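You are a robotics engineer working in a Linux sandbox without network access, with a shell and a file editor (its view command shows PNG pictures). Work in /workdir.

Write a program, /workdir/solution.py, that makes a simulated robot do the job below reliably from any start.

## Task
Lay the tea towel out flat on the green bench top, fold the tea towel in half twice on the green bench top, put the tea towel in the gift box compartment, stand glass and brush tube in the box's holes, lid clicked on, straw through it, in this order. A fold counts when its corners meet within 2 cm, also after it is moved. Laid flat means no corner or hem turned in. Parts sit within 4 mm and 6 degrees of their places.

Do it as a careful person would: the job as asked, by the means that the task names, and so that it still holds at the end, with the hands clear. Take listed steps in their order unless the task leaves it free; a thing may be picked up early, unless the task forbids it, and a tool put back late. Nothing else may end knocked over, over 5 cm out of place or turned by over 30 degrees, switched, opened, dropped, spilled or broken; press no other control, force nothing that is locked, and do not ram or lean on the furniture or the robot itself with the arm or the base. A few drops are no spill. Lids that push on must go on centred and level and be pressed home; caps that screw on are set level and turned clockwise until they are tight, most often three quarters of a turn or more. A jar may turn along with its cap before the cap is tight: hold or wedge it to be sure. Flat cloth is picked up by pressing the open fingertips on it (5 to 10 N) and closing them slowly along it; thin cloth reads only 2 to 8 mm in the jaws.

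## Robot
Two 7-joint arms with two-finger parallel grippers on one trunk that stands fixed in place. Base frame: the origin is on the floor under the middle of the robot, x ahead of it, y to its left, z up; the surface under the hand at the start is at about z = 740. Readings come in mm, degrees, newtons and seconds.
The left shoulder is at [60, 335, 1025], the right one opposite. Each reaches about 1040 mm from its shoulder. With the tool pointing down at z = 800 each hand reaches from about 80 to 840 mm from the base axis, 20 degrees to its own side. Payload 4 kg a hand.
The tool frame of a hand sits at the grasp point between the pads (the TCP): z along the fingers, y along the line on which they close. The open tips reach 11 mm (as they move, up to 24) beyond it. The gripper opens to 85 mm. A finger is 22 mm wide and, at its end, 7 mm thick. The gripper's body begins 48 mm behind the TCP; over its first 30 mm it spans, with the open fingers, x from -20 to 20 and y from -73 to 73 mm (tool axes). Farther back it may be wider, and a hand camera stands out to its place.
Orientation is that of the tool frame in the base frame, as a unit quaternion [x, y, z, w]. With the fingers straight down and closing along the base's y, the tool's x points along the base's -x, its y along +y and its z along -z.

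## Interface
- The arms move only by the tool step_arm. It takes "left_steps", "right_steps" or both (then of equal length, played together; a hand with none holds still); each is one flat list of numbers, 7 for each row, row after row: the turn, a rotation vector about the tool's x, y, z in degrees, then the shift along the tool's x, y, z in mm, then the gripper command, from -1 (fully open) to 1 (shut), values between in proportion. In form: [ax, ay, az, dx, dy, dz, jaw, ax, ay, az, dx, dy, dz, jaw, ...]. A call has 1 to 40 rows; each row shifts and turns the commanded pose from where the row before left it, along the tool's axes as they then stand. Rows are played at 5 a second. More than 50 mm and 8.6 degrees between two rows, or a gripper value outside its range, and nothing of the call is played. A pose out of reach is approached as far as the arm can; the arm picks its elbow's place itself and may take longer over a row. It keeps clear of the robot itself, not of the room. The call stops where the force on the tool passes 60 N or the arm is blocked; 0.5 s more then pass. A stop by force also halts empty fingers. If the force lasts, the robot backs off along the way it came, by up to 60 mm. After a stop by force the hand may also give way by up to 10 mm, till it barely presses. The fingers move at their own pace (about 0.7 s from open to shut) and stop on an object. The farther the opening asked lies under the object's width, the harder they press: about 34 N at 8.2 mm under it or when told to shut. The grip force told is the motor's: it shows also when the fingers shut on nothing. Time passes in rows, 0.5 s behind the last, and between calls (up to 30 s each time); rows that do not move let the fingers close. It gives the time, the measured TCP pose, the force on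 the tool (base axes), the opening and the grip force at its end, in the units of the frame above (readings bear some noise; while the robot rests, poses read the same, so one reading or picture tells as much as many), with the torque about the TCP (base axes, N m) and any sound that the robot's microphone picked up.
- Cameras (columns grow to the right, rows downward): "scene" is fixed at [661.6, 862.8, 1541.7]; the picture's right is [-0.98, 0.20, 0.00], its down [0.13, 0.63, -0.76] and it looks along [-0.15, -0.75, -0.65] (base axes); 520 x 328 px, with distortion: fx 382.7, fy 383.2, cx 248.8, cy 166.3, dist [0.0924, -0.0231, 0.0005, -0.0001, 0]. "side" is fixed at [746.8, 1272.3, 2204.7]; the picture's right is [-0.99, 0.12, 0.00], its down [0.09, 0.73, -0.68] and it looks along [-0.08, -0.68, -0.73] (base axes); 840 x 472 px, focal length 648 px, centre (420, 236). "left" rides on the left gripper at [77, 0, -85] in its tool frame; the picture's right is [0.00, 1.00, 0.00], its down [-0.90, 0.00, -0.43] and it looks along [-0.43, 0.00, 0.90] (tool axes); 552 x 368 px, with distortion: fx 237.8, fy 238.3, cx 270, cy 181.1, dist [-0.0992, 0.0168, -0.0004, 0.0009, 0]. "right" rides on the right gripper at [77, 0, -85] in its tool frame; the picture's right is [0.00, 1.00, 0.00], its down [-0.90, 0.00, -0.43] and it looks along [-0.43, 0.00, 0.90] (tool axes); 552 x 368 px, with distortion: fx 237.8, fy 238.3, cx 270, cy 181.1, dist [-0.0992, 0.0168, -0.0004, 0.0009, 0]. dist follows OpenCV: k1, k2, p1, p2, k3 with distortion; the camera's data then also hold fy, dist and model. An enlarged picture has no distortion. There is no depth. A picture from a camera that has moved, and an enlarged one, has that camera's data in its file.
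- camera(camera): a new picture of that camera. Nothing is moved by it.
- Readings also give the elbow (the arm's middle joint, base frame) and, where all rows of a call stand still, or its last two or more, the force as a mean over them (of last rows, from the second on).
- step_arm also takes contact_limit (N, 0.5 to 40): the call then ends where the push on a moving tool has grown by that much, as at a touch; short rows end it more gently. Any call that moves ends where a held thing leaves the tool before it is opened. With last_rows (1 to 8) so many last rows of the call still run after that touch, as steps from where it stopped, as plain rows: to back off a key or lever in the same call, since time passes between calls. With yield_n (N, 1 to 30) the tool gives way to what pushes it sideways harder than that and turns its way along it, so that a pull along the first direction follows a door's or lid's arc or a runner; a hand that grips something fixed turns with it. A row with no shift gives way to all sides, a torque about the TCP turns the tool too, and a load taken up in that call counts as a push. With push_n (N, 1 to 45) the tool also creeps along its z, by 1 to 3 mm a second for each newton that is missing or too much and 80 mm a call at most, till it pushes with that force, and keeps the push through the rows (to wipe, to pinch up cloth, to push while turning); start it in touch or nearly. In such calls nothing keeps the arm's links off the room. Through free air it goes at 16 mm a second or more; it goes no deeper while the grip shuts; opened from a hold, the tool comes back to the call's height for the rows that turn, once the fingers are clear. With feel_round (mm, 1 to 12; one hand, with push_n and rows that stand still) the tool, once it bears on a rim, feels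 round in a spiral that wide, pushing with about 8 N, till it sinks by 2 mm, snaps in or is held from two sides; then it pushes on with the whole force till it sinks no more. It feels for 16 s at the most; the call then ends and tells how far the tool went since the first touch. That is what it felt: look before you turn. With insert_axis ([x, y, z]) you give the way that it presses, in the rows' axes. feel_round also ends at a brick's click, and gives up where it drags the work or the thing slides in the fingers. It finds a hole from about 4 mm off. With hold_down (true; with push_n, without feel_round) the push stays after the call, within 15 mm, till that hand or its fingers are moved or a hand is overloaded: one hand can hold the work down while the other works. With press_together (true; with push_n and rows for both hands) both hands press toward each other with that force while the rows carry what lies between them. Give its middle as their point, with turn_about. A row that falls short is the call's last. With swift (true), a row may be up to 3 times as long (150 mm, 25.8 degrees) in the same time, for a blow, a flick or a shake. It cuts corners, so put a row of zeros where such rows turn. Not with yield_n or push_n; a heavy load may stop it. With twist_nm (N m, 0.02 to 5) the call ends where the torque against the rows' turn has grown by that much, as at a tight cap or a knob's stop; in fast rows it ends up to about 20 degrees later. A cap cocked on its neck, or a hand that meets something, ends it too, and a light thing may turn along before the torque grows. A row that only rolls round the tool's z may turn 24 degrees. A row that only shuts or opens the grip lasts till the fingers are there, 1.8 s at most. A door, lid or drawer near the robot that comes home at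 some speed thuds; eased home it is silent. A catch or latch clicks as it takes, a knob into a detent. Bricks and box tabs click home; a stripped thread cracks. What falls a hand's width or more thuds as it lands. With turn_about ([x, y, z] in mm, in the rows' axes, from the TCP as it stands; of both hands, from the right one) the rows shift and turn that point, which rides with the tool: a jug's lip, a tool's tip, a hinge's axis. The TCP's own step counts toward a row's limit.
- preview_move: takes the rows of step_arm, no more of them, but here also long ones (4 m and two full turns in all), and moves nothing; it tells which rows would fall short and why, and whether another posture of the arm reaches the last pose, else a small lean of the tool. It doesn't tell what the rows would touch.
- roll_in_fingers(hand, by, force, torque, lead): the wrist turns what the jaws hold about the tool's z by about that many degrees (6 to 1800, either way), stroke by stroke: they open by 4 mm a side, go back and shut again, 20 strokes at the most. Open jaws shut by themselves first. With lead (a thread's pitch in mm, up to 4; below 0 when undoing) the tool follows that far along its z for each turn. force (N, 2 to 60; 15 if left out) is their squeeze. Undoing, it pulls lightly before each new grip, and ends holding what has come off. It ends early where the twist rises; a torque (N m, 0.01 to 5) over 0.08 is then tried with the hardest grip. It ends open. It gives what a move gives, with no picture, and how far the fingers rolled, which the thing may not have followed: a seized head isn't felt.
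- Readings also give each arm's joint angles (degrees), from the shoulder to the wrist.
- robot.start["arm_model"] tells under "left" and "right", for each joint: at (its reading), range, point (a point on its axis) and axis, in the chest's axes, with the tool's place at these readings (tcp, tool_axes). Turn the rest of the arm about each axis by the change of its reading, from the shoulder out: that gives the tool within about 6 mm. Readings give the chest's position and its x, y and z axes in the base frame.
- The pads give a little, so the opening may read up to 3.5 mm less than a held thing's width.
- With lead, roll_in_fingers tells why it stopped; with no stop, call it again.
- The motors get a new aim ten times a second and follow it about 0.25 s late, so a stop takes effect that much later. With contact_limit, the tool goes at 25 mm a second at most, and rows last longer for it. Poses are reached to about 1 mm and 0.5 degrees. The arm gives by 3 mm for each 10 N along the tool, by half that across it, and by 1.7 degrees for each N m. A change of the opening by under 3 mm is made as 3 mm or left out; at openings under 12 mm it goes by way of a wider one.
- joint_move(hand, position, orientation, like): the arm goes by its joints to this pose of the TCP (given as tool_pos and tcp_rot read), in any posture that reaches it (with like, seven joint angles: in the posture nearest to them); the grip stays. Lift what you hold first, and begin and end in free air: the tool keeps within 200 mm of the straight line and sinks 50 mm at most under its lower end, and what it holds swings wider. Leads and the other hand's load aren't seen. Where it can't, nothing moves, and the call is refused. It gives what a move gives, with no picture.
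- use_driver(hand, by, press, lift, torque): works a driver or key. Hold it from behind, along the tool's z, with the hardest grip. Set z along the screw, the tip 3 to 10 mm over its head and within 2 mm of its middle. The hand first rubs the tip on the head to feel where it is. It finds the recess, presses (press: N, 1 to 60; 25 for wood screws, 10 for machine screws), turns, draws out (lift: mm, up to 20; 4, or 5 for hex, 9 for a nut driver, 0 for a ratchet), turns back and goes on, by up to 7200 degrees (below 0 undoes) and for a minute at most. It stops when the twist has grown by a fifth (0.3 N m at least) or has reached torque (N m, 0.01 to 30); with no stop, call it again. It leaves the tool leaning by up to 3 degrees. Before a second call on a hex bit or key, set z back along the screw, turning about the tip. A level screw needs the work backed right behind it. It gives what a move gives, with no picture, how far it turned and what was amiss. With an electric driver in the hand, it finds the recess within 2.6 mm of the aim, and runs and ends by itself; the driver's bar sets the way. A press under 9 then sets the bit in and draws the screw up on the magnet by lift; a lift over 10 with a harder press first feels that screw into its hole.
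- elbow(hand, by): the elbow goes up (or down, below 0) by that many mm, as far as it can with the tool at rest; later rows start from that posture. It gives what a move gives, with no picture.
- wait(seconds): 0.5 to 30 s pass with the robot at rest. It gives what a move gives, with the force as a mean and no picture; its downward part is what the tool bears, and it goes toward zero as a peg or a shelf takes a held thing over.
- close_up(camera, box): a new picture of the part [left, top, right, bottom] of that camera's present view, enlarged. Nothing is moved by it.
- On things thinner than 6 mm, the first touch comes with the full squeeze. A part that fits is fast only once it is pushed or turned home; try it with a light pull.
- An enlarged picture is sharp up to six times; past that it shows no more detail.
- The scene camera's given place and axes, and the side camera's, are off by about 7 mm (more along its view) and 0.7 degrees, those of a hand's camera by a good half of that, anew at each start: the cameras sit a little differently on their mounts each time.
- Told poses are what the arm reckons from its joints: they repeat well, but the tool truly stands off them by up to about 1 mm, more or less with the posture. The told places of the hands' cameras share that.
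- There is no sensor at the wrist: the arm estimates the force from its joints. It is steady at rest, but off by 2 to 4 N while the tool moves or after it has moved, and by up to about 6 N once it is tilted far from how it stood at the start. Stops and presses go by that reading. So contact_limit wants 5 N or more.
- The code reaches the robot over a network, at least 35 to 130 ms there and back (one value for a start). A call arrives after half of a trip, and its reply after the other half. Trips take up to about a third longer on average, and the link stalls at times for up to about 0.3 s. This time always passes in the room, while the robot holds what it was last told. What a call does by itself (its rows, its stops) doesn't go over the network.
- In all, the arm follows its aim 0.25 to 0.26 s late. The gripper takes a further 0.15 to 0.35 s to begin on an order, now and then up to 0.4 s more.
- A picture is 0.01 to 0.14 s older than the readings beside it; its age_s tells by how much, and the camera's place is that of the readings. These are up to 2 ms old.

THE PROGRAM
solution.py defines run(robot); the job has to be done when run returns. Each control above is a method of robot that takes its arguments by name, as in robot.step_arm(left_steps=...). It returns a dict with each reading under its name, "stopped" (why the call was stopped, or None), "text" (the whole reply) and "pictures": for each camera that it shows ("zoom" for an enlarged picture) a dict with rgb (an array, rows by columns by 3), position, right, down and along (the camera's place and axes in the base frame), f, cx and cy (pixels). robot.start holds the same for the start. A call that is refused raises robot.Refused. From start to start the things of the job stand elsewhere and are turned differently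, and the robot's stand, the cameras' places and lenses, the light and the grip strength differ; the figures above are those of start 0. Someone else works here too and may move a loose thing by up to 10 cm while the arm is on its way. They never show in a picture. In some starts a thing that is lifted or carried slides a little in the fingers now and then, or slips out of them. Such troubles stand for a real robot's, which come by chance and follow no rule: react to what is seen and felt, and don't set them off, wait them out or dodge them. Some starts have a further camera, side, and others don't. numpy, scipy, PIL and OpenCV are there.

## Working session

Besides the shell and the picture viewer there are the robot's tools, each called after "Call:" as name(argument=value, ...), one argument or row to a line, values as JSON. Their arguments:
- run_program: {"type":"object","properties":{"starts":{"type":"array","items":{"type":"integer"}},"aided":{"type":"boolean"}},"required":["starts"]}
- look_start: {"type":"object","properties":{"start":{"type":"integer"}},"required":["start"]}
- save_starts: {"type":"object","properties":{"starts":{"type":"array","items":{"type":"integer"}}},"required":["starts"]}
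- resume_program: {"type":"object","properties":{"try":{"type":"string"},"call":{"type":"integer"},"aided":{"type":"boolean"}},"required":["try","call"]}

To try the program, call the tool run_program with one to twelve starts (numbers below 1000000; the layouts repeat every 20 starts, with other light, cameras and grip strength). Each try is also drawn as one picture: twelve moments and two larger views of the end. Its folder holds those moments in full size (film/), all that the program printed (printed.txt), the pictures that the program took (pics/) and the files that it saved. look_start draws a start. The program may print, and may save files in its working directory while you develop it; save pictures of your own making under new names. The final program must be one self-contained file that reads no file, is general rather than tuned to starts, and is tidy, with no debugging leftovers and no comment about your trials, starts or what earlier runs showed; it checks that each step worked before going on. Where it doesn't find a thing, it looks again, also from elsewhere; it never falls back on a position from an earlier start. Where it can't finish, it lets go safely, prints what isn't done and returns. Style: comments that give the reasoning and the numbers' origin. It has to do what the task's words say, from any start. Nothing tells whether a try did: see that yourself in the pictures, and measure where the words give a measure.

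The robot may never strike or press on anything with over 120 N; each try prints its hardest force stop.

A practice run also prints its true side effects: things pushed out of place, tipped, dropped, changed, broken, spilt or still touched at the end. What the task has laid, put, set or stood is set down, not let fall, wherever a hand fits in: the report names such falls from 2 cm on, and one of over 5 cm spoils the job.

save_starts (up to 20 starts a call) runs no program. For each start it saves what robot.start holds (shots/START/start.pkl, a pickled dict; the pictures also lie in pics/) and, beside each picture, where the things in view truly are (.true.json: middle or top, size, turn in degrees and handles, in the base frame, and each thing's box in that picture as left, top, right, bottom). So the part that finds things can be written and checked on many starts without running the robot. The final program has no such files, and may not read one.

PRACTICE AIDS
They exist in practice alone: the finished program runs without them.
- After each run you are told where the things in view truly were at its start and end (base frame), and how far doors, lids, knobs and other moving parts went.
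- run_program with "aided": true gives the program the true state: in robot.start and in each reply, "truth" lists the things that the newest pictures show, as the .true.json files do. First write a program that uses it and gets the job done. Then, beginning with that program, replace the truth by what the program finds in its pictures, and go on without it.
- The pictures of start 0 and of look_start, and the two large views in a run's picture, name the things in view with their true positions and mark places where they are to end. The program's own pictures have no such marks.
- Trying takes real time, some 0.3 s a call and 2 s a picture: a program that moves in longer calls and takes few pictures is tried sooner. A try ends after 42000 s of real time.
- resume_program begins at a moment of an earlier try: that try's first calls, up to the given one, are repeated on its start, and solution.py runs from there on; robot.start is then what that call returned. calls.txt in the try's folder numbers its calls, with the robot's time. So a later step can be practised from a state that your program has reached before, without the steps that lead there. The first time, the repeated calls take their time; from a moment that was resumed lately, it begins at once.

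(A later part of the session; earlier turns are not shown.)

View /workdir/v/scenes0.png

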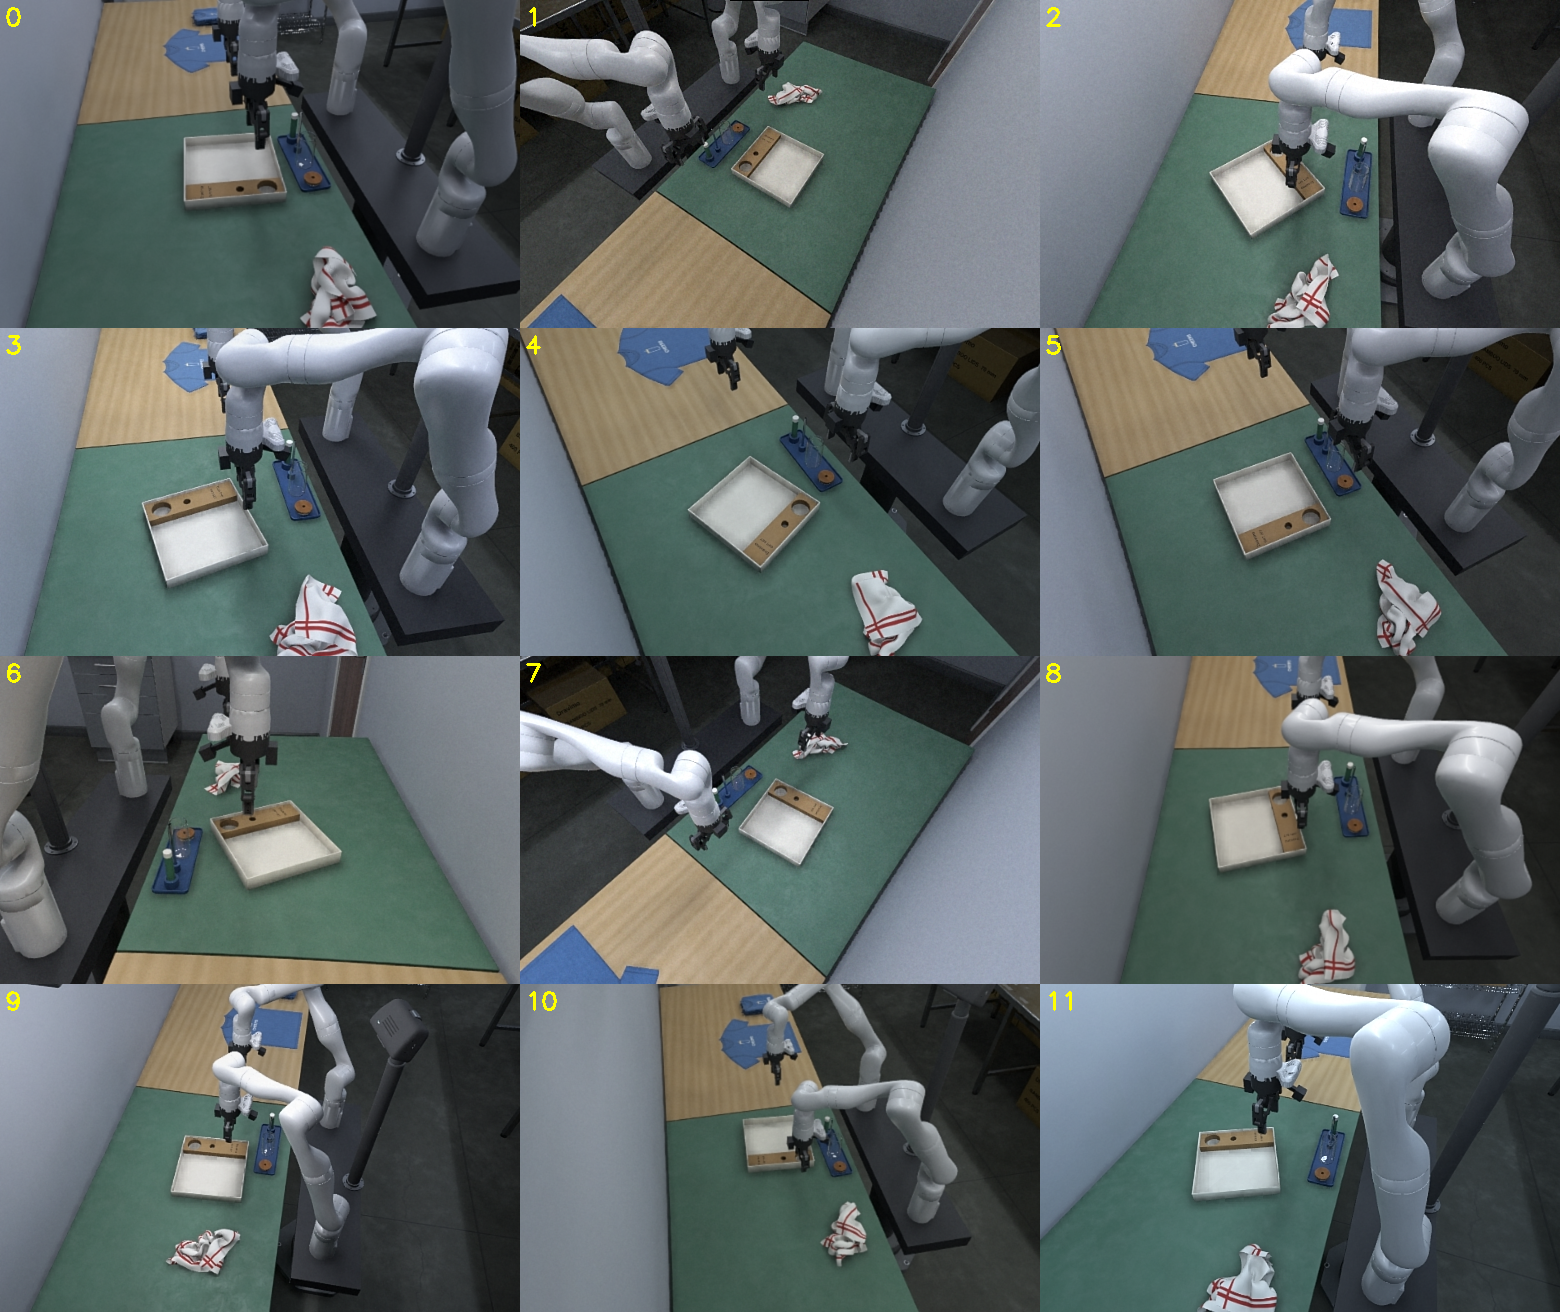

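View /workdir/v/scenes1.png

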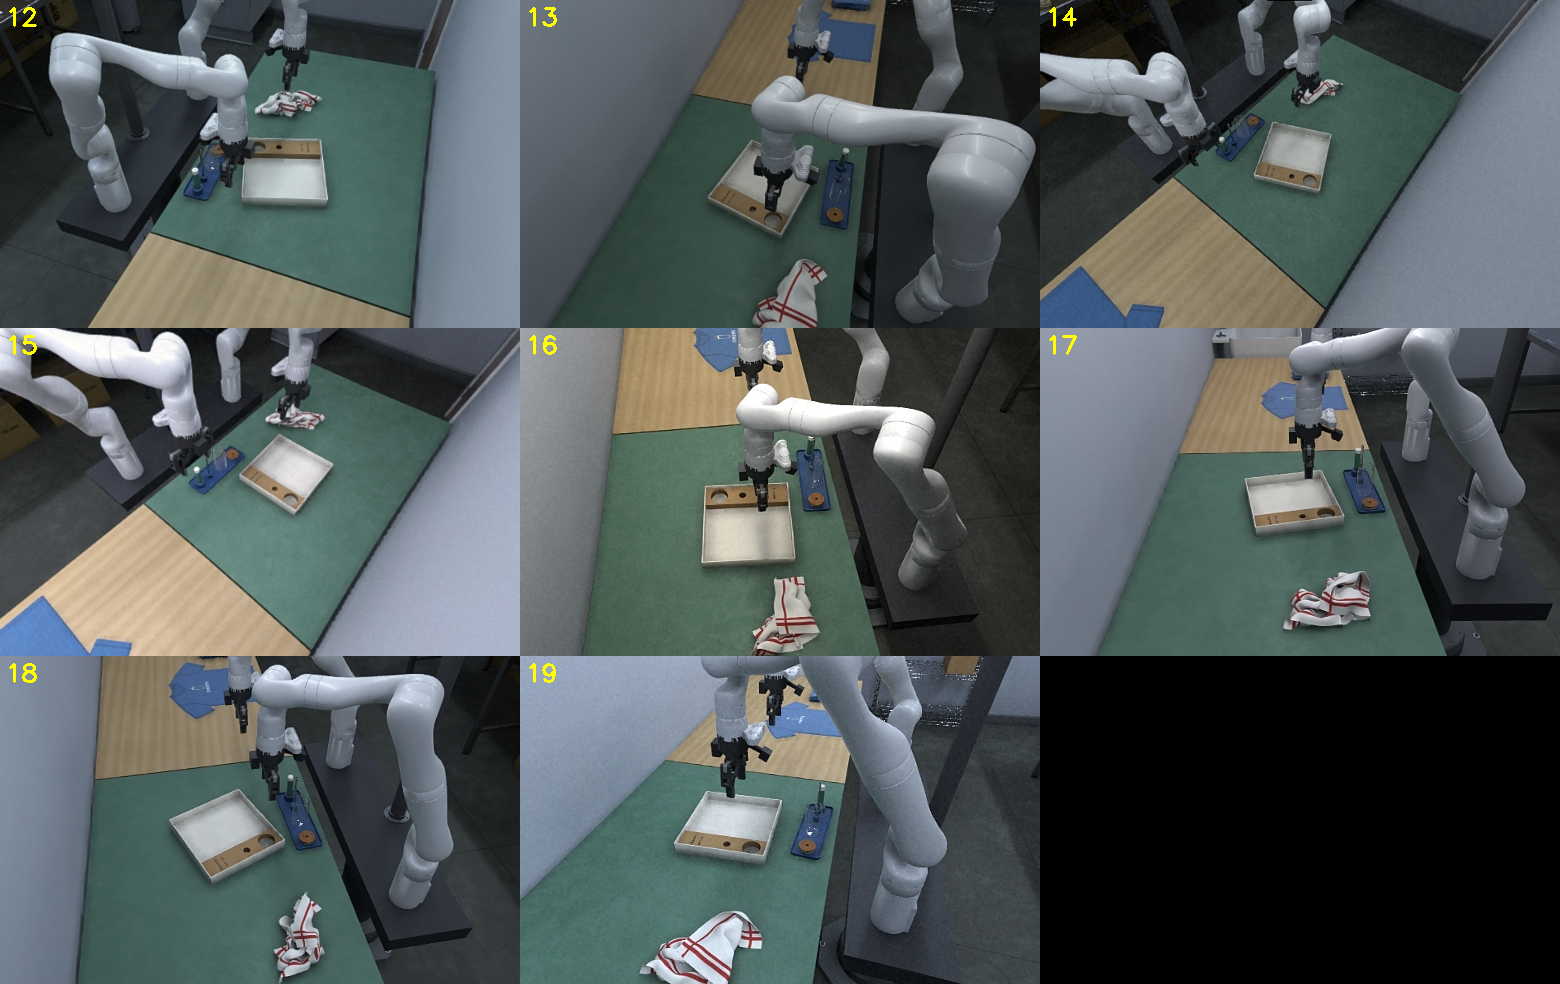

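```bash
cd /workdir; mkdir -p dev; cat > dev/base.py <<'E'
import numpy as np, cv2, pickle, time
from scipy.spatial.transform import Rotation as Rot

def down(yaw=0.0, tilt=0.0):
    """fingers down; yaw about base z; tilt about the tool's y"""
    return Rot.from_euler('z', yaw, degrees=True) * Rot.from_quat([0, 1, 0, 0]) * Rot.from_euler('y', tilt, degrees=True)

class Arms:
    def __init__(s, robot):
        s.r = robot
        s.last = robot.start
        s.cmd = {}
        s.jaw = {}
        for h in ('left', 'right'):
            s.sync(h)
            s.jaw[h] = -1.0 if s.last[h + '_gripper_width'] > 80 else (1.0 if s.last[h + '_gripper_width'] < 10 else 1 - 2 * s.last[h + '_gripper_width'] / 85)
    def pos(s, h): return np.array(s.last[h + '_tool_pos'], float)
    def rot(s, h): return Rot.from_quat(s.last[h + '_tcp_rot'])
    def sync(s, h): s.cmd[h] = (s.pos(h), s.rot(h))
    def rows(s, h, poses):
        p, R = s.cmd[h]; out = []
        for q, Q, j in poses:
            out += list((R.inv() * Q).as_rotvec(degrees=True)) + list(R.inv().apply(q - p)) + [j]
            p, R = q, Q
        return [float(v) for v in out], (p, R)
    def line(s, h, p=None, R=None, jaw=None, v=45, n=None):
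        p0, R0 = s.cmd[h]
        p = p0 if p is None else np.array(p, float); R = R0 if R is None else R
        jaw = s.jaw[h] if jaw is None else jaw
        rv = (R0.inv() * R).as_rotvec()
        if n is None: n = int(max(1, np.ceil(np.linalg.norm(p - p0) / v), np.ceil(np.degrees(np.linalg.norm(rv)) / 8)))
        return [(p0 + (p - p0) * k / n, R0 * Rot.from_rotvec(rv * k / n), jaw) for k in range(1, n + 1)]
    def play(s, paths, **kw):
        n = max(len(p) for p in paths.values())
        for h in paths: paths[h] = paths[h] + [paths[h][-1]] * (n - len(paths[h]))
        for a in range(0, n, 40):
            args = {}
            for h, P in paths.items():
                args[h + '_steps'], s.cmd[h] = s.rows(h, P[a:a + 40]); s.jaw[h] = P[a:a+40][-1][2]
            t = time.time()
            s.last = s.r.step_arm(**args, **kw)
            if s.last['stopped']:
                print('stopped', s.last['stopped'])
                for h in paths: s.sync(h)
                break
        return s.last
    def go(s, h, p=None, R=None, jaw=None, v=45, n=None, **kw):
        return s.play({h: s.line(h, p, R, jaw, v, n)}, **kw)
E
cat dev/base.py > solution.py; cat >> solution.py <<'E'

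def run(robot):
    A = Arms(robot)
    print([m for m in dir(robot) if not m.startswith('_')])
    T = {t['name']: t for t in robot.start['truth']} if isinstance(robot.start['truth'], list) else robot.start['truth']
    print(T)
    t=time.time()
    c = T['tea towel']['centre']; tr = T['narrow parts tray']['centre']; b = T['gift box']['centre']
    r = A.play({'left': A.line('left', [c[0]+40, c[1], 980], down(0, 25)), 'right': A.line('right', [tr[0]+60, tr[1], 980], down(0, 0))})
    print(r['text'], list(r), list(r['pictures']), time.time()-t); t=time.time()
    r = robot.camera(camera='left'); print(r['text'], time.time()-t); t=time.time()
    r = robot.close_up(camera='left', box=[120, 40, 420, 240]); print(r['text'], time.time()-t, {k:v for k,v in r['pictures']['zoom'].items() if k!='rgb'}, r['pictures']['zoom']['rgb'].shape); t=time.time()
    r = robot.camera(camera='right')
    r = robot.close_up(camera='right', box=[120, 0, 420, 200])
    r = A.go('right', [tr[0]+60, tr[1], 980], down(0, 25)); print(time.time()-t); t=time.time()
    r = robot.camera(camera='right')
    r = robot.close_up(camera='right', box=[120, 40, 420, 240])
    r = A.go('right', [b[0], b[1], 950], down(0, 25))
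    r = robot.camera(camera='right')
    print(r.get('truth'))
    r = robot.close_up(camera='scene', box=[260, 100, 350, 200])
E
```

```text
(no output)
```

Call:
run_program(
  starts=[0],
  aided=true,
)

```text
start 0: the program ran to its end; ended at 7 s after 11 calls; force stops 0; side effects: none; picture: runs/002_start0/film.png
truly, at the start (base frame, mm): tea towel middle [381.0, 438.0, 765.0], its own corners [[478.0, 547.0, 762.0], [465.0, 467.0, 747.0], [316.0, 411.0, 777.0], [357.0, 493.0, 779.0]], 17% lying open; green bench top top [630.0, 230.0, 740.0], turned 90.0 degrees; gift box compartment top [529.0, -76.0, 744.0], turned -94.0 degrees; gift box middle [531.0, -40.0, 760.0], turned -94.0 degrees; gift glass middle [297.0, -28.0, 801.0], turned 91.0 degrees; short steel straw middle [298.0, -98.0, 822.0], turned 91.0 degrees; green brush tube middle [299.0, -154.0, 801.0], turned 91.0 degrees; dark gift lid middle [295.0, 54.0, 753.0], turned 91.0 degrees; narrow parts tray middle [297.0, -46.0, 754.0], turned -89.0 degrees
truly, at the end (base frame, mm): tea towel middle [381.0, 438.0, 765.0], its own corners [[478.0, 547.0, 762.0], [465.0, 467.0, 747.0], [316.0, 411.0, 777.0], [357.0, 493.0, 779.0]], 17% lying open; green bench top top [630.0, 230.0, 740.0], turned 90.0 degrees; gift box compartment top [529.0, -76.0, 744.0], turned -94.0 degrees; gift box middle [531.0, -40.0, 760.0], turned -94.0 degrees; gift glass middle [297.0, -28.0, 801.0], turned 91.0 degrees; short steel straw middle [298.0, -98.0, 822.0], turned 91.0 degrees; green brush tube middle [299.0, -154.0, 801.0], turned 91.0 degrees; dark gift lid middle [295.0, 54.0, 753.0], turned 91.0 degrees; narrow parts tray middle [297.0, -46.0, 754.0], turned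 -89.0 degrees
9]
right_elbow: [262.0, -326.0, 1394.0]
left joints allow a turn about the tool's z of: [30.0, -360.0]
right joints allow a turn about the tool's z of: [320.0, -100.0]
chest position: [-0.0, -0.1, 1024.8]
chest axes: [[1.0, 0.0, 0.0], [0.0, 1.0, 0.0], [0.0, 0.0, 1.0]] ['stopped', 'text', 'time_s', 'left_tool_pos', 'left_tcp_rot', 'left_wrist_force', 'left_moment', 'left_gripper_width', 'left_grasp_force', 'left_joint angles', 'left_elbow', 'right_tool_pos', 'right_tcp_rot', 'right_wrist_force', 'right_moment', 'right_gripper_width', 'right_grasp_force', 'right_joint angles', 'right_elbow', "left joints allow a turn about the tool's z of", "right joints allow a turn about the tool's z of", 'chest position', 'chest axes', 'truth', 'pictures'] [] 6.184838771820068
taken 1.3704559803009033
1.71 times; it has an f, cx and cy of its own 1.1430778503417969 {'position': array([ 387.9,  436.3, 1089.5]), 'right': array([-2.2e-03,  1.0e+00,  8.0e-04]), 'down': array([1.    , 0.0022, 0.0102]), 'along': array([ 1.02e-02,  8.00e-04, -1.00e+00]), 'f': 405.5, 'cx': 276.7, 'cy': 263.1, 'age_s': 0.045} (372, 552, 3)
5.558379411697388
[{'name': 'tea towel', 'centre': [381.0, 438.0, 765.0], 'corners': [[302.0, 489.0, 741.0], [358.0, 333.0, 789.0], [402.0, 356.0, 784.0], [478.0, 547.0, 762.0]], 'top_z': 810.0, 'own_corners': [[478.0, 547.0, 762.0], [465.0, 467.0, 747.0], [316.0, 411.0, 777.0], [357.0, 493.0, 779.0]], 'lies_open': 0.17}, {'name': 'green bench top', 'top': [630.0, 230.0, 740.0], 'size': [1250.0, 800.0], 'yaw': 90.0}, {'name': 'gift box compartment', 'top': [529.0, -76.0, 744.0], 'size': [218.0, 280.0], 'yaw': -94.0}, {'name': 'gift box', 'centre': [531.0, -40.0, 760.0], 'size': [300.0, 290.0, 40.0], 'yaw': -94.0, 'tilt': 0, 'foot_top_z': [740.0, 780.0]}, {'name':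 'gift glass', 'centre': [297.0, -28.0, 801.0], 'size': [56.0, 56.0, 112.0], 'yaw': 91.0, 'tilt': 0, 'foot_top_z': [745.0, 857.0]}, {'name': 'short steel straw', 'centre': [298.0, -98.0, 822.0], 'size': [8.0, 8.0, 155.0], 'yaw': 91.0, 'tilt': 0, 'foot_top_z': [745.0, 900.0]}, {'name': 'green brush tube', 'centre': [299.0, -154.0, 801.0], 'size': [21.0, 21.0, 112.0], 'yaw': 91.0, 'tilt': 0, 'foot_top_z': [745.0, 857.0]}, {'name': 'dark gift lid', 'centre': [295.0, 54.0, 753.0], 'size': [55.0, 55.0, 17.0], 'yaw': 91.0, 'tilt': 0, 'foot_top_z': [745.0, 762.0]}, {'name': 'narrow parts tray', 'centre': [297.0, -46.0, 754.0], 'size': [280.0, 95.0, 29.0], 'yaw': -89.0, 'tilt': 0, 'foot_top_z': [740.0, 769.0]}]
```

```bash
cd /workdir; ls -R runs/002_start0; cat runs/002_start0/calls.txt; head -c 3500 runs/002_start0/printed.txt
```

```text
runs/002_start0:
calls.txt
film
film.png
pics
printed.txt
solution.py

runs/002_start0/film:
00_0s.png
01_0s.png
02_0s.png
03_5s.png
04_5s.png
05_5s.png
06_5s.png
07_5s.png
08_5s.png
09_7s.png
10_7s.png
11_7s.png

runs/002_start0/pics:
000_left.json
000_left.png
000_right.json
000_right.png
000_scene.json
000_scene.png
000_side.json
000_side.png
002_left.json
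002_left.png
003_zoom.json
003_zoom.png
004_right.json
004_right.png
005_zoom.json
005_zoom.png
007_right.json
007_right.png
008_zoom.json
008_zoom.png
011_right.json
011_right.png
012_zoom.json
012_zoom.png
1 2.8 s step_arm
2 2.9 s camera
3 3.0 s close_up
4 3.2 s camera
5 3.3 s close_up
6 4.8 s step_arm
7 4.9 s camera
8 5.0 s close_up
9 6.6 s step_arm
10 6.7 s camera
11 6.8 s close_up
['Refused', 'start']
{'tea towel': {'name': 'tea towel', 'centre': [381.0, 438.0, 765.0], 'corners': [[302.0, 489.0, 741.0], [358.0, 333.0, 789.0], [402.0, 356.0, 784.0], [478.0, 547.0, 762.0]], 'top_z': 810.0, 'own_corners': [[478.0, 547.0, 762.0], [465.0, 467.0, 747.0], [316.0, 411.0, 777.0], [357.0, 493.0, 779.0]], 'lies_open': 0.17}, 'green bench top': {'name': 'green bench top', 'top': [630.0, 230.0, 740.0], 'size': [1250.0, 800.0], 'yaw': 90.0}, 'gift box compartment': {'name': 'gift box compartment', 'top': [529.0, -76.0, 744.0], 'size': [218.0, 280.0], 'yaw': -94.0}, 'gift box': {'name': 'gift box', 'centre': [531.0, -40.0, 760.0], 'size': [300.0, 290.0, 40.0], 'yaw': -94.0, 'tilt': 0, 'foot_top_z': [740.0, 780.0]}, 'gift glass': {'name': 'gift glass', 'centre': [297.0, -28.0, 801.0], 'size': [56.0, 56.0, 112.0], 'yaw': 91.0, 'tilt': 0, 'foot_top_z': [745.0, 857.0]}, 'short steel straw': {'name': 'short steel straw', 'centre': [298.0, -98.0, 822.0], 'size': [8.0, 8.0, 155.0], 'yaw': 91.0, 'tilt': 0, 'foot_top_z': [745.0, 900.0]}, 'green brush tube': {'name': 'green brush tube', 'centre': [299.0, -154.0, 801.0], 'size': [21.0, 21.0, 112.0], 'yaw': 91.0, 'tilt': 0, 'foot_top_z': [745.0, 857.0]}, 'dark gift lid': {'name': 'dark gift lid', 'centre': [295.0, 54.0, 753.0], 'size': [55.0, 55.0, 17.0], 'yaw': 91.0, 'tilt': 0, 'foot_top_z': [745.0, 762.0]}, 'narrow parts tray': {'name': 'narrow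 parts tray', 'centre': [297.0, -46.0, 754.0], 'size': [280.0, 95.0, 29.0], 'yaw': -89.0, 'tilt': 0, 'foot_top_z': [740.0, 769.0]}}
time_s: 2.8
left_tool_pos: [421.8, 437.6, 980.6]
left_tcp_rot: [-0.001, 0.977, 0.001, -0.215]
left_wrist_force: [0.6, -1.0, -1.5]
left_moment: [0.09, 0.03, -0.14]
left_gripper_width: 85.2
left_grasp_force: 0.0
left_joint angles: [-37.5, 37.9, -44.1, 81.7, 23.0, 95.8, 171.2]
left_elbow: [258.0, 490.8, 1359.8]
right_tool_pos: [357.2, -45.2, 980.2]
right_tcp_rot: [0.0, 1.0, 0.0, 0.001]
right_wrist_force: [1.3, -1.5, -0.4]
right_moment: [0.35, 0.22, 0.03]
right_gripper_width: 85.2
right_grasp_force: 0.0
right_joint angles: [3.5, 29.4, -60.3, 96.6, 27.0, 70.1, 109.9]
right_elbow: [262.0, -326.0, 1394.0]
left joints allow a turn about the tool's z of: [30.0, -360.0]
right joints allow a turn about the tool's z of: [320.0, -100.0]
chest position: [-0.0, -0.1, 1024.8]
chest axes: [[1.0, 0.0, 0.0], [0.0, 1.0, 0.0], [0.0, 0.0, 1.0]] ['stopped', 'text', 'time_s', 'left_tool_pos', 'left_tcp_rot', 'left_wrist_force', 'left_moment', 'left_gripper_width', 'left_grasp_force', 'left_joint angles', 'left_elbow', 'right_tool_pos', 'right_tcp_rot', 'right_wrist_force', 'right_moment', 'right_gripper_width', 'right_grasp_force', 'right_joint angles', 'right_elbow', "left joints allow a turn about the tool's z of", "right joints allow a turn about the tool's z of", 'chest position', 'chest axes', 'truth', 'pictures'] [] 6.184838771820068
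taken 1.3704559803009033
1.71 times; it has an f, cx and cy of its own 1.1430778503417969 {'position': array([ 387.9,  436.3, 1089.5]), 'right': array([-2.2e-03,  1.0e+00,  8.0e-04]), 'down': array([1.    , 0.0022, 0.0102]), 'along': array([ 1.02e-02,  8.00e-04, -1.00e+00]), 'f': 405.5, 'cx': 276.7, 'cy': 263.1, 'age_s': 0.045} (372, 552, 3)
5.558379411697388
[{'name': 'tea towel', 'centre': [381.0, 438.0, 765.0], 'corners': [[302.0, 489.0, 741.0], [358.0, 333.0, 789.0], [402.0, 356.0, 784.0], [478.0, 547.0, 762.0]], 'top_z': 810.0, 'own_corners': [[478.0, 547.0, 762.0], [465.0, 467.0, 747.0], [316.0, 411.0
```

View /workdir/runs/002_start0/film.png

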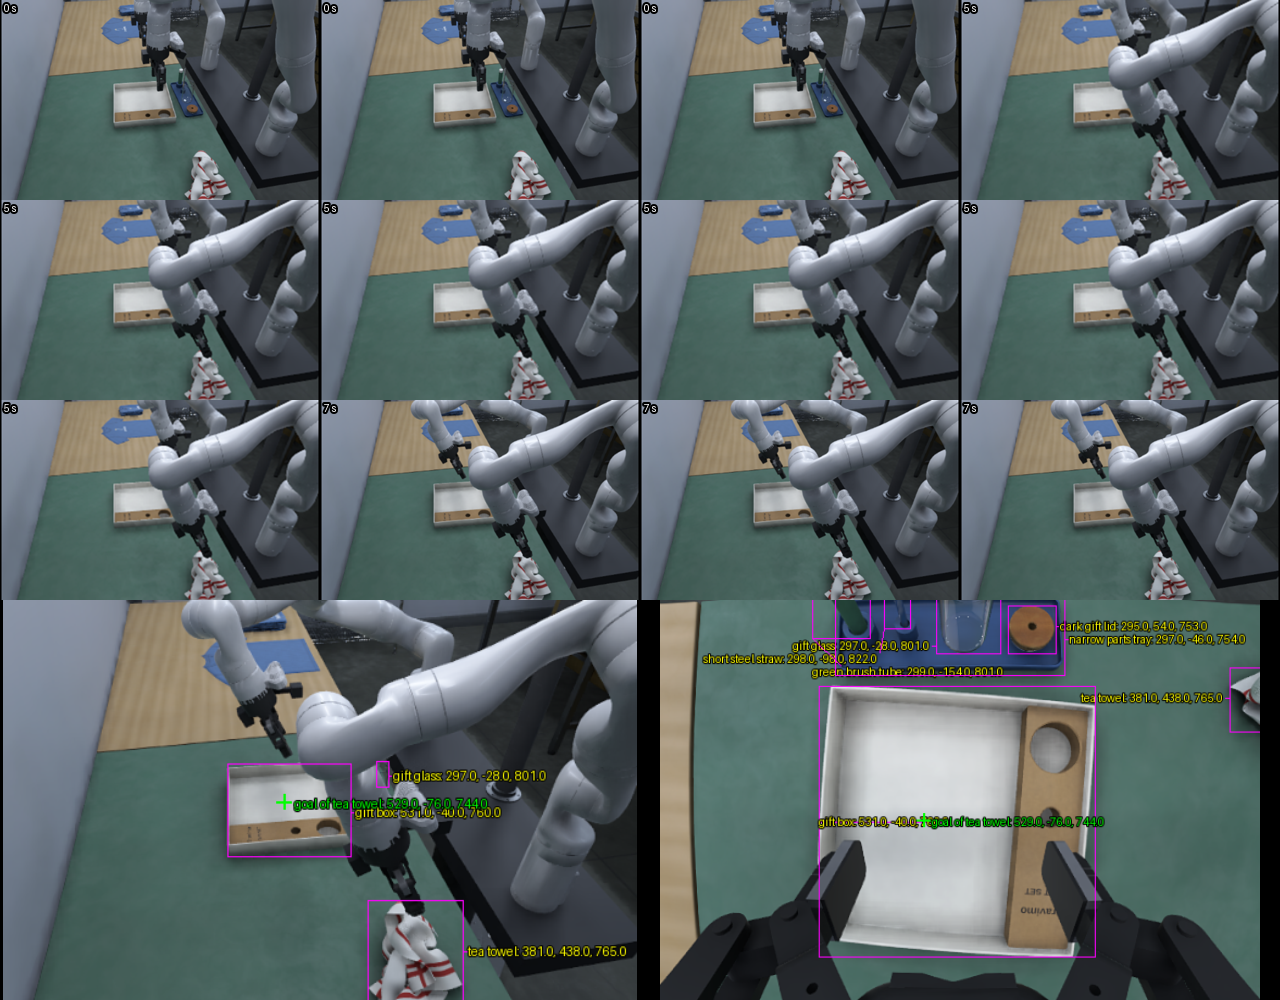

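```bash
cd /workdir; cat > dev/mont.py <<'E'
import sys, cv2, numpy as np, os
def mont(files, out, cols=3, w=552):
    ims=[]
    for f in files:
        im=cv2.imread(f) if isinstance(f,str) else f
        if im is None: continue
        im=cv2.resize(im,(w,int(im.shape[0]*w/im.shape[1])),interpolation=cv2.INTER_AREA if im.shape[1]>w else cv2.INTER_CUBIC)
        if isinstance(f,str): cv2.putText(im,os.path.basename(f)[:-4],(4,16),0,0.5,(0,255,255),1)
        ims.append(im)
    rows=[]
    for r in range(0,len(ims),cols):
        R=ims[r:r+cols]; h=max(i.shape[0] for i in R)
        R=[np.pad(i,((0,h-i.shape[0]),(0,0),(0,0))) for i in R]+[np.zeros((h,w,3),np.uint8)]*(cols-len(R))
        rows.append(np.hstack(R))
    cv2.imwrite(out,np.vstack(rows))
if __name__=='__main__':
    mont(sys.argv[4:],sys.argv[1],int(sys.argv[2]),int(sys.argv[3]))
E
P=runs/002_start0/pics; python3 dev/mont.py v/m.png 2 700 $P/002_left.png $P/003_zoom.png $P/004_right.png $P/005_zoom.png $P/008_zoom.png $P/012_zoom.png
```

```text
(no output)
```

View /workdir/v/m.png

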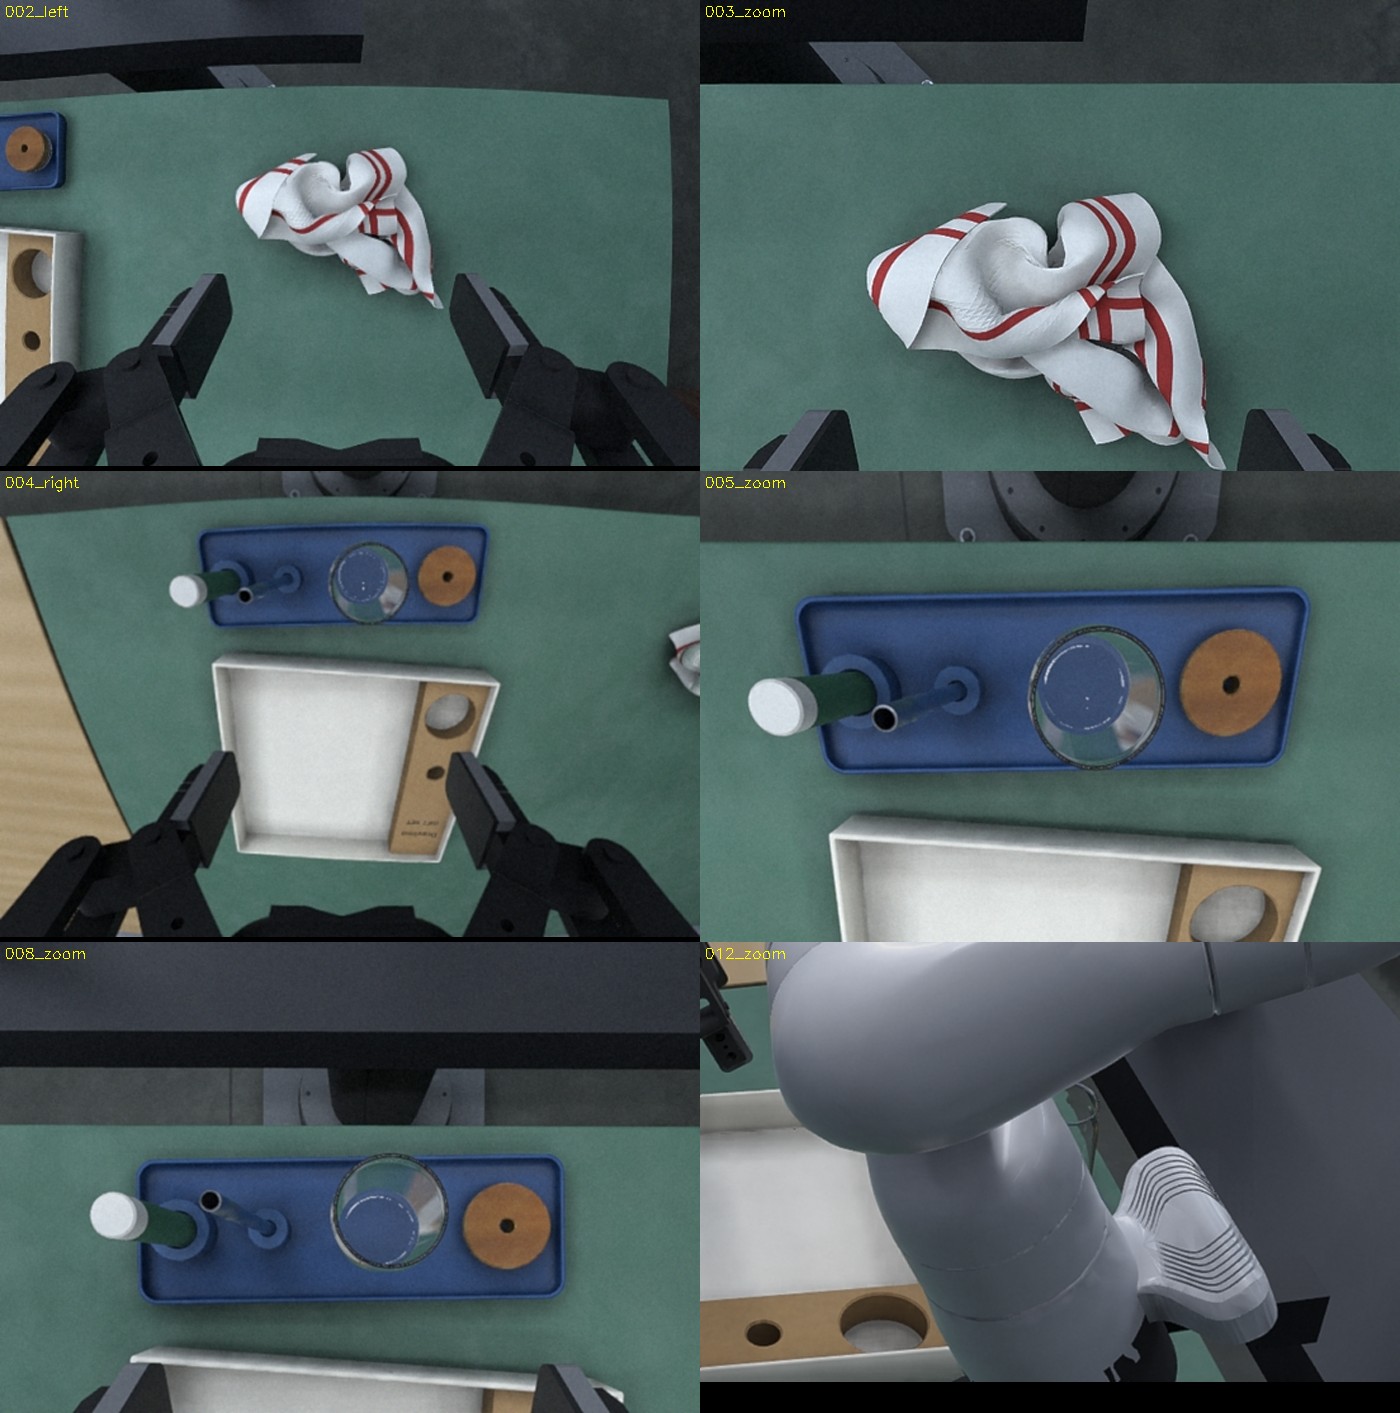

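```bash
cd /workdir; cat >> dev/base.py <<'E'

def tip(w):
    s = (w / 2 - 5.5) / 57.15
    return 24 - 57.15 * (1 - np.sqrt(1 - s * s))
def jw(w): return float(np.clip(1 - 2 * w / 85, -1, 1))
def truth(r):
    return {t['name']: t for t in r.get('truth', [])}
def look_at(p, target, up=(0, 0, 1)):
    """tool rotation so that the hand camera looks from about p at target"""
    a = np.array(target, float) - p; a /= np.linalg.norm(a)
    rt = np.cross(a, up); rt /= np.linalg.norm(rt); dn = np.cross(a, rt)
    C = np.array([[0, 1, 0], [-0.9023, 0, -0.4312], [-0.4312, 0, 0.9023]]).T
    return Rot.from_matrix(np.array([rt, dn, a]).T @ C.T)
def rep(A, h, tag):
    r = A.last
    print(tag, 't', r['time_s'], 'real %.0f' % (time.time() - T0), r[h + '_tool_pos'], 'F', r[h + '_wrist_force'], 'w', r[h + '_gripper_width'], r[h + '_grasp_force'], 'q', r[h + '_joint angles'], r['stopped'])
def tw(r):
    t = truth(r).get('tea towel')
    if t:
        c = np.array(t['own_corners'])
        print('   towel', t['own_corners'], 'open', t['lies_open'], 'top', t['top_z'], 'sides', [int(np.linalg.norm(c[i] - c[(i + 1) % 4])) for i in range(4)], 'diag', int(np.linalg.norm(c[0] - c[2])), int(np.linalg.norm(c[1] - c[3])))
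        return c
T0 = time.time()
E
cat dev/base.py > solution.py; cat >> solution.py <<'E'

def run(robot):
    A = Arms(robot)
    T = truth(robot.start)
    c = np.array(T['tea towel']['own_corners'][0]); m = np.array(T['tea towel']['centre'])
    d = (m - c)[:2]; d /= np.linalg.norm(d)
    g = c[:2] + 15 * d
    yaw = np.degrees(np.arctan2(-d[1], -d[0]))
    R = down(yaw)
    A.go('left', [*g, 860], R, jw(50)); rep(A, 'left', 'above')
    robot.camera(camera='left')
    A.go('left', [*g, 740 + tip(50) + 6], R, v=30); rep(A, 'left', 'near')
    A.go('left', [*g, 740 + tip(50) - 6], R, v=3, contact_limit=6); rep(A, 'left', 'touch')
    robot.camera(camera='left')
    p, R = A.cmd['left']
    A.play({'left': [(p, R, jw(w)) for w in [50, 50, 42, 34, 26, 18, 10, 0, 0, 0, 0]]}, push_n=7); A.sync('left'); rep(A, 'left', 'pinch')
    print(A.last['text'])
    robot.camera(camera='left')
    A.go('left', [*g, 900], down(yaw), v=30); rep(A, 'left', 'lift')
    tw(robot.camera(camera='left'))
    robot.close_up(camera='side', box=[380, 200, 680, 470])
    A.go('left', [480, 420, 1150], down(0, -45)); rep(A, 'left', 'lift2')
    tw(robot.camera(camera='side'))
    A.go('left', [520, 420, 1450], down(0, -80)); rep(A, 'left', 'lift3')
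    tw(robot.camera(camera='side'))
    p = np.array([520, -100, 1150.])
    A.go('right', p, look_at(p, [520, 420, 1150])); rep(A, 'right', 'look')
    tw(robot.camera(camera='right'))
    tw(robot.camera(camera='scene'))
E
```

```text
(no output)
```

Call:
run_program(
  starts=[1,2],
  aided=true,
)

```text
start 1: the program ran to its end; ended at 27 s after 17 calls; force stops 0; side effects: gift towel is still touched; picture: runs/003_start1/film.png
truly, at the start (base frame, mm): tea towel middle [424.0, 399.0, 760.0], its own corners [[540.0, 507.0, 751.0], [529.0, 403.0, 754.0], [305.0, 335.0, 741.0], [460.0, 445.0, 791.0]], 23% lying open; green bench top top [630.0, 230.0, 740.0], turned 90.0 degrees; gift box compartment top [624.0, -17.0, 744.0], turned 0.0 degrees; gift box middle [588.0, -17.0, 760.0], turned 0.0 degrees; gift glass middle [314.0, -31.0, 801.0], turned 89.0 degrees; short steel straw middle [313.0, -101.0, 822.0], turned 89.0 degrees; green brush tube middle [312.0, -157.0, 801.0], turned 89.0 degrees; dark gift lid middle [314.0, 51.0, 753.0], turned 89.0 degrees; narrow parts tray middle [313.0, -49.0, 754.0], turned -91.0 degrees
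truly, at the end (base frame, mm): tea towel middle [529.0, 424.0, 1180.0], its own corners [[531.0, 422.0, 1460.0], [549.0, 388.0, 1173.0], [502.0, 426.0, 935.0], [559.0, 346.0, 1053.0]], 9% lying open; green bench top top [630.0, 230.0, 740.0], turned 90.0 degrees; gift box compartment top [624.0, -17.0, 744.0], turned 0.0 degrees; gift box middle [588.0, -17.0, 760.0], turned 0.0 degrees; gift glass middle [314.0, -31.0, 801.0], turned 89.0 degrees; short steel straw middle [313.0, -101.0, 822.0], turned 89.0 degrees; green brush tube middle [312.0, -157.0, 801.0], turned 89.0 degrees; dark gift lid middle [314.0, 51.0, 753.0], turned 89.0 degrees
.9, 39.9, 141.8] stopped in row 4 (left hand): the force on the tool changed by as much as was asked; the commanded pose now lies on the row's line, as far along as the tool got
pinch t 14.0 real 75 [529.6, 497.2, 764.2] F [-0.5, -1.1, 7.8] w 2.5 3.9 q [-29.4, 47.0, -15.6, 95.3, 18.1, 39.8, 141.5] None
time_s: 14.0
left_tool_pos: [529.6, 497.2, 764.2]
left_tcp_rot: [-0.367, 0.93, 0.001, 0.002]
left_wrist_force: [-0.5, -1.1, 7.8]
left_mean force: [-0.44, -1.17, 7.2]
left_moment: [0.21, 0.16, 0.02]
left_gripper_width: 2.5
left_grasp_force: 3.9
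left_joint angles: [-29.4, 47.0, -15.6, 95.3, 18.1, 39.8, 141.5]
left_elbow: [325.0, 484.9, 1313.0]
right_tool_pos: [447.2, -309.4, 1083.9]
right_tcp_rot: [0.0, 1.0, 0.0, 0.0]
right_wrist_force: [0.0, 1.0, 0.7]
right_mean force: [0.06, 1.04, 0.7]
right_moment: [-0.13, 0.06, 0.05]
right_gripper_width: 85.3
right_grasp_force: 0.1
right_joint angles: [-48.2, 31.9, -85.6, 86.2, 31.8, 90.8, 143.9]
right_elbow: [196.8, -499.1, 1384.9]
left joints allow a turn about the tool's z of: [70.0, -360.0]
chest position: [-0.2, -0.3, 1024.8]
chest axes: [[1.0, 0.0, 0.0001], [0.0, 1.0, 0.0001], [-0.0001, -0.0001, 1.0]]
lift t 15.9 real 89 [528.5, 496.4, 896.5] F [0.6, -0.5, -1.0] w 2.5 4.0 q [-32.6, 35.6, -20.9, 88.3, 14.0, 58.9, 145.0] None
   towel [[539.0, 506.0, 889.0], [538.0, 401.0, 741.0], [304.0, 334.0, 741.0], [463.0, 440.0, 777.0]] open 0.24 top 903.0 sides [181, 243, 194, 150] diag 326 91
lift2 t 19.8 real 126 [480.7, 420.5, 1146.9] F [1.7, -1.4, -0.1] w 2.2 3.3 q [-120.7, 25.8, -123.6, 113.0, 30.7, 38.6, 166.6] None
   towel [[496.0, 421.0, 1152.0], [485.0, 432.0, 864.0], [364.0, 413.0, 741.0], [496.0, 479.0, 745.0]] open 0.16 top 1153.0 sides [288, 173, 147, 411] diag 431 128
lift3 t 22.2 real 145 [521.7, 421.8, 1447.3] F [1.7, -2.2, -1.1] w 2.2 3.9 q [-120.4, 31.2, -139.6, 92.1, 48.3, 35.0, 154.1] None
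   towel [[531.0, 422.0, 1460.0], [569.0, 398.0, 1173.0], [505.0, 428.0, 936.0], [613.0, 368.0, 1056.0]] open 0.11 top 1460.0 sides [290, 247, 172, 415] diag 524 128
look t 26.4 real 177 [519.7, -100.5, 1149.9] F [-0.4, -1.6, -0.5] w 85.3 0.1 q [-45.9, 89.2, -84.9, 102.1, -44.6, 45.0, 128.4] None
   towel [[531.0, 422.0, 1460.0], [549.0, 388.0, 1173.0], [501.0, 425.0, 935.0], [557.0, 347.0, 1053.0]] open 0.09 top 1460.0 sides [289, 245, 152, 414] diag 525 127
   towel [[531.0, 422.0, 1460.0], [549.0, 388.0, 1173.0], [502.0, 426.0, 935.0], [559.0, 346.0, 1053.0]] open 0.09 top 1460.0 sides [289, 245, 153, 414] diag 525 127

start 2: the program ran to its end; ended at 29 s after 17 calls; force stops 0; side effects: gift towel is still touched; picture: runs/003_start2/film.png
truly, at the start (base frame, mm): tea towel middle [440.0, 440.0, 765.0], its own corners [[537.0, 543.0, 748.0], [520.0, 448.0, 742.0], [348.0, 357.0, 741.0], [416.0, 488.0, 788.0]], 19% lying open; green bench top top [630.0, 280.0, 740.0], turned 90.0 degrees; gift box compartment top [649.0, 102.0, 744.0], turned 43.0 degrees; gift box middle [623.0, 77.0, 760.0], turned 43.0 degrees; gift glass middle [305.0, 35.0, 801.0], turned 87.0 degrees; short steel straw middle [301.0, -35.0, 822.0], turned 87.0 degrees; green brush tube middle [299.0, -91.0, 801.0], turned 87.0 degrees; dark gift lid middle [309.0, 117.0, 753.0], turned 87.0 degrees; narrow parts tray middle [304.0, 17.0, 754.0], turned -93.0 degrees
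truly, at the end (base frame, mm): tea towel middle [520.0, 424.0, 1192.0], its own corners [[529.0, 420.0, 1465.0], [515.0, 453.0, 1181.0], [477.0, 426.0, 944.0], [567.0, 366.0, 1066.0]], 11% lying open; green bench top top [630.0, 280.0, 740.0], turned 90.0 degrees; gift box compartment top [649.0, 102.0, 744.0], turned 43.0 degrees; gift box middle [623.0, 77.0, 760.0], turned 43.0 degrees; gift glass middle [305.0, 35.0, 801.0], turned 87.0 degrees; short steel straw middle [301.0, -35.0, 822.0], turned 87.0 degrees; green brush tube middle [299.0, -91.0, 801.0], turned 87.0 degrees; dark gift lid middle [309.0, 117.0, 753.0], turned 87.0 degrees
pped in row 4 (left hand): the force on the tool changed by as much as was asked; the commanded pose now lies on the row's line, as far along as the tool got
pinch t 16.9 real 115 [527.2, 532.5, 764.3] F [-0.3, -0.9, 6.9] w 2.0 15.8 q [-33.6, 48.1, -16.4, 92.8, 18.5, 41.5, 141.6] None
time_s: 16.9
left_tool_pos: [527.2, 532.5, 764.3]
left_tcp_rot: [-0.397, 0.918, 0.0, 0.002]
left_wrist_force: [-0.3, -0.9, 6.9]
left_mean force: [0.08, -1.27, 7.09]
left_moment: [0.42, 0.0, -0.18]
left_gripper_width: 2.0
left_grasp_force: 15.8
left_joint angles: [-33.6, 48.1, -16.4, 92.8, 18.5, 41.5, 141.6]
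left_elbow: [317.0, 507.0, 1306.8]
right_tool_pos: [501.6, -210.2, 993.1]
right_tcp_rot: [-0.001, 1.0, 0.001, 0.001]
right_wrist_force: [-0.2, -0.9, -0.5]
right_mean force: [-0.21, -0.85, -0.58]
right_moment: [-0.08, -0.02, 0.06]
right_gripper_width: 85.2
right_grasp_force: 0.1
right_joint angles: [-15.6, 30.7, -49.1, 86.6, 23.7, 73.4, 143.8]
right_elbow: [261.0, -393.9, 1389.1]
left joints allow a turn about the tool's z of: [70.0, -360.0]
chest position: [0.1, -0.2, 1024.9]
chest axes: [[1.0, 0.0, 0.0001], [0.0, 1.0, 0.0001], [-0.0001, -0.0001, 1.0]]
lift t 19.3 real 143 [526.7, 532.0, 895.3] F [0.0, -1.4, -1.1] w 2.0 15.6 q [-36.4, 37.1, -21.2, 85.9, 14.6, 59.9, 144.8] None
   towel [[541.0, 547.0, 892.0], [545.0, 482.0, 741.0], [348.0, 357.0, 741.0], [406.0, 487.0, 777.0]] open 0.23 top 916.0 sides [164, 233, 146, 187] diag 310 143
lift2 t 23.0 real 185 [480.9, 419.7, 1146.2] F [0.4, -0.3, -0.3] w 2.0 15.9 q [-121.2, 25.3, -124.0, 113.2, 30.7, 38.2, 166.2] None
   towel [[498.0, 420.0, 1159.0], [471.0, 435.0, 886.0], [376.0, 413.0, 741.0], [522.0, 413.0, 769.0]] open 0.14 top 1162.0 sides [274, 174, 148, 390] diag 435 129
lift3 t 25.1 real 209 [522.8, 419.3, 1446.2] F [-0.3, -0.6, 0.1] w 2.0 15.6 q [-120.7, 30.8, -139.6, 92.4, 48.3, 34.5, 154.0] None
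   towel [[529.0, 419.0, 1466.0], [536.0, 461.0, 1183.0], [502.0, 454.0, 945.0], [579.0, 358.0, 1070.0]] open 0.11 top 1466.0 sides [286, 240, 175, 403] diag 522 158
look t 29.2 real 256 [519.7, -100.5, 1149.3] F [-0.2, -3.4, -1.2] w 85.2 0.0 q [-42.8, 74.6, -67.1, 102.0, -64.0, 61.7, 142.1] None
   towel [[529.0, 420.0, 1466.0], [515.0, 452.0, 1181.0], [476.0, 424.0, 944.0], [567.0, 365.0, 1066.0]] open 0.11 top 1466.0 sides [287, 241, 163, 405] diag 524 153
   towel [[529.0, 420.0, 1465.0], [515.0, 453.0, 1181.0], [476.0, 425.0, 944.0], [567.0, 366.0, 1066.0]] open 0.11 top 1465.0 sides [286, 241, 163, 404] diag 523 153
```

```bash
cd /workdir; head -8 runs/003_start1/printed.txt | cut -c1-300; ls runs/003_start1/pics/*.png; P=runs/003_start1/pics; python3 dev/mont.py v/m.png 3 552 $(ls $P/*.png | tail -n +5)
```

```text
above t 2.6 real 5 [529.7, 496.8, 859.6] F [-0.3, -2.0, 1.0] w 50.4 0.1 q [-31.8, 38.4, -19.5, 90.9, 14.9, 53.3, 144.2] None
near t 4.2 real 11 [528.1, 496.3, 766.4] F [0.9, -0.3, 1.4] w 50.4 0.1 q [-29.4, 46.8, -15.6, 95.2, 17.7, 40.5, 141.9] None
stopped stopped in row 4 (left hand): the force on the tool changed by as much as was asked; the commanded pose now lies on the row's line, as far along as the tool got
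touch t 5.6 real 14 [529.4, 496.9, 761.0] F [-0.5, -1.3, 2.5] w 50.4 0.5 q [-29.3, 47.5, -15.5, 95.1, 17.9, 39.9, 141.8] stopped in row 4 (left hand): the force on the tool changed by as much as was asked; the commanded pose now lies on the row's line, as far along as the tool got
pinch t 14.0 real 75 [529.6, 497.2, 764.2] F [-0.5, -1.1, 7.8] w 2.5 3.9 q [-29.4, 47.0, -15.6, 95.3, 18.1, 39.8, 141.5] None
time_s: 14.0
left_tool_pos: [529.6, 497.2, 764.2]
left_tcp_rot: [-0.367, 0.93, 0.001, 0.002]
runs/003_start1/pics/000_left.png
runs/003_start1/pics/000_right.png
runs/003_start1/pics/000_scene.png
runs/003_start1/pics/000_side.png
runs/003_start1/pics/002_left.png
runs/003_start1/pics/006_left.png
runs/003_start1/pics/009_left.png
runs/003_start1/pics/011_left.png
runs/003_start1/pics/012_zoom.png
runs/003_start1/pics/015_side.png
runs/003_start1/pics/017_side.png
runs/003_start1/pics/020_right.png
runs/003_start1/pics/021_scene.png
```

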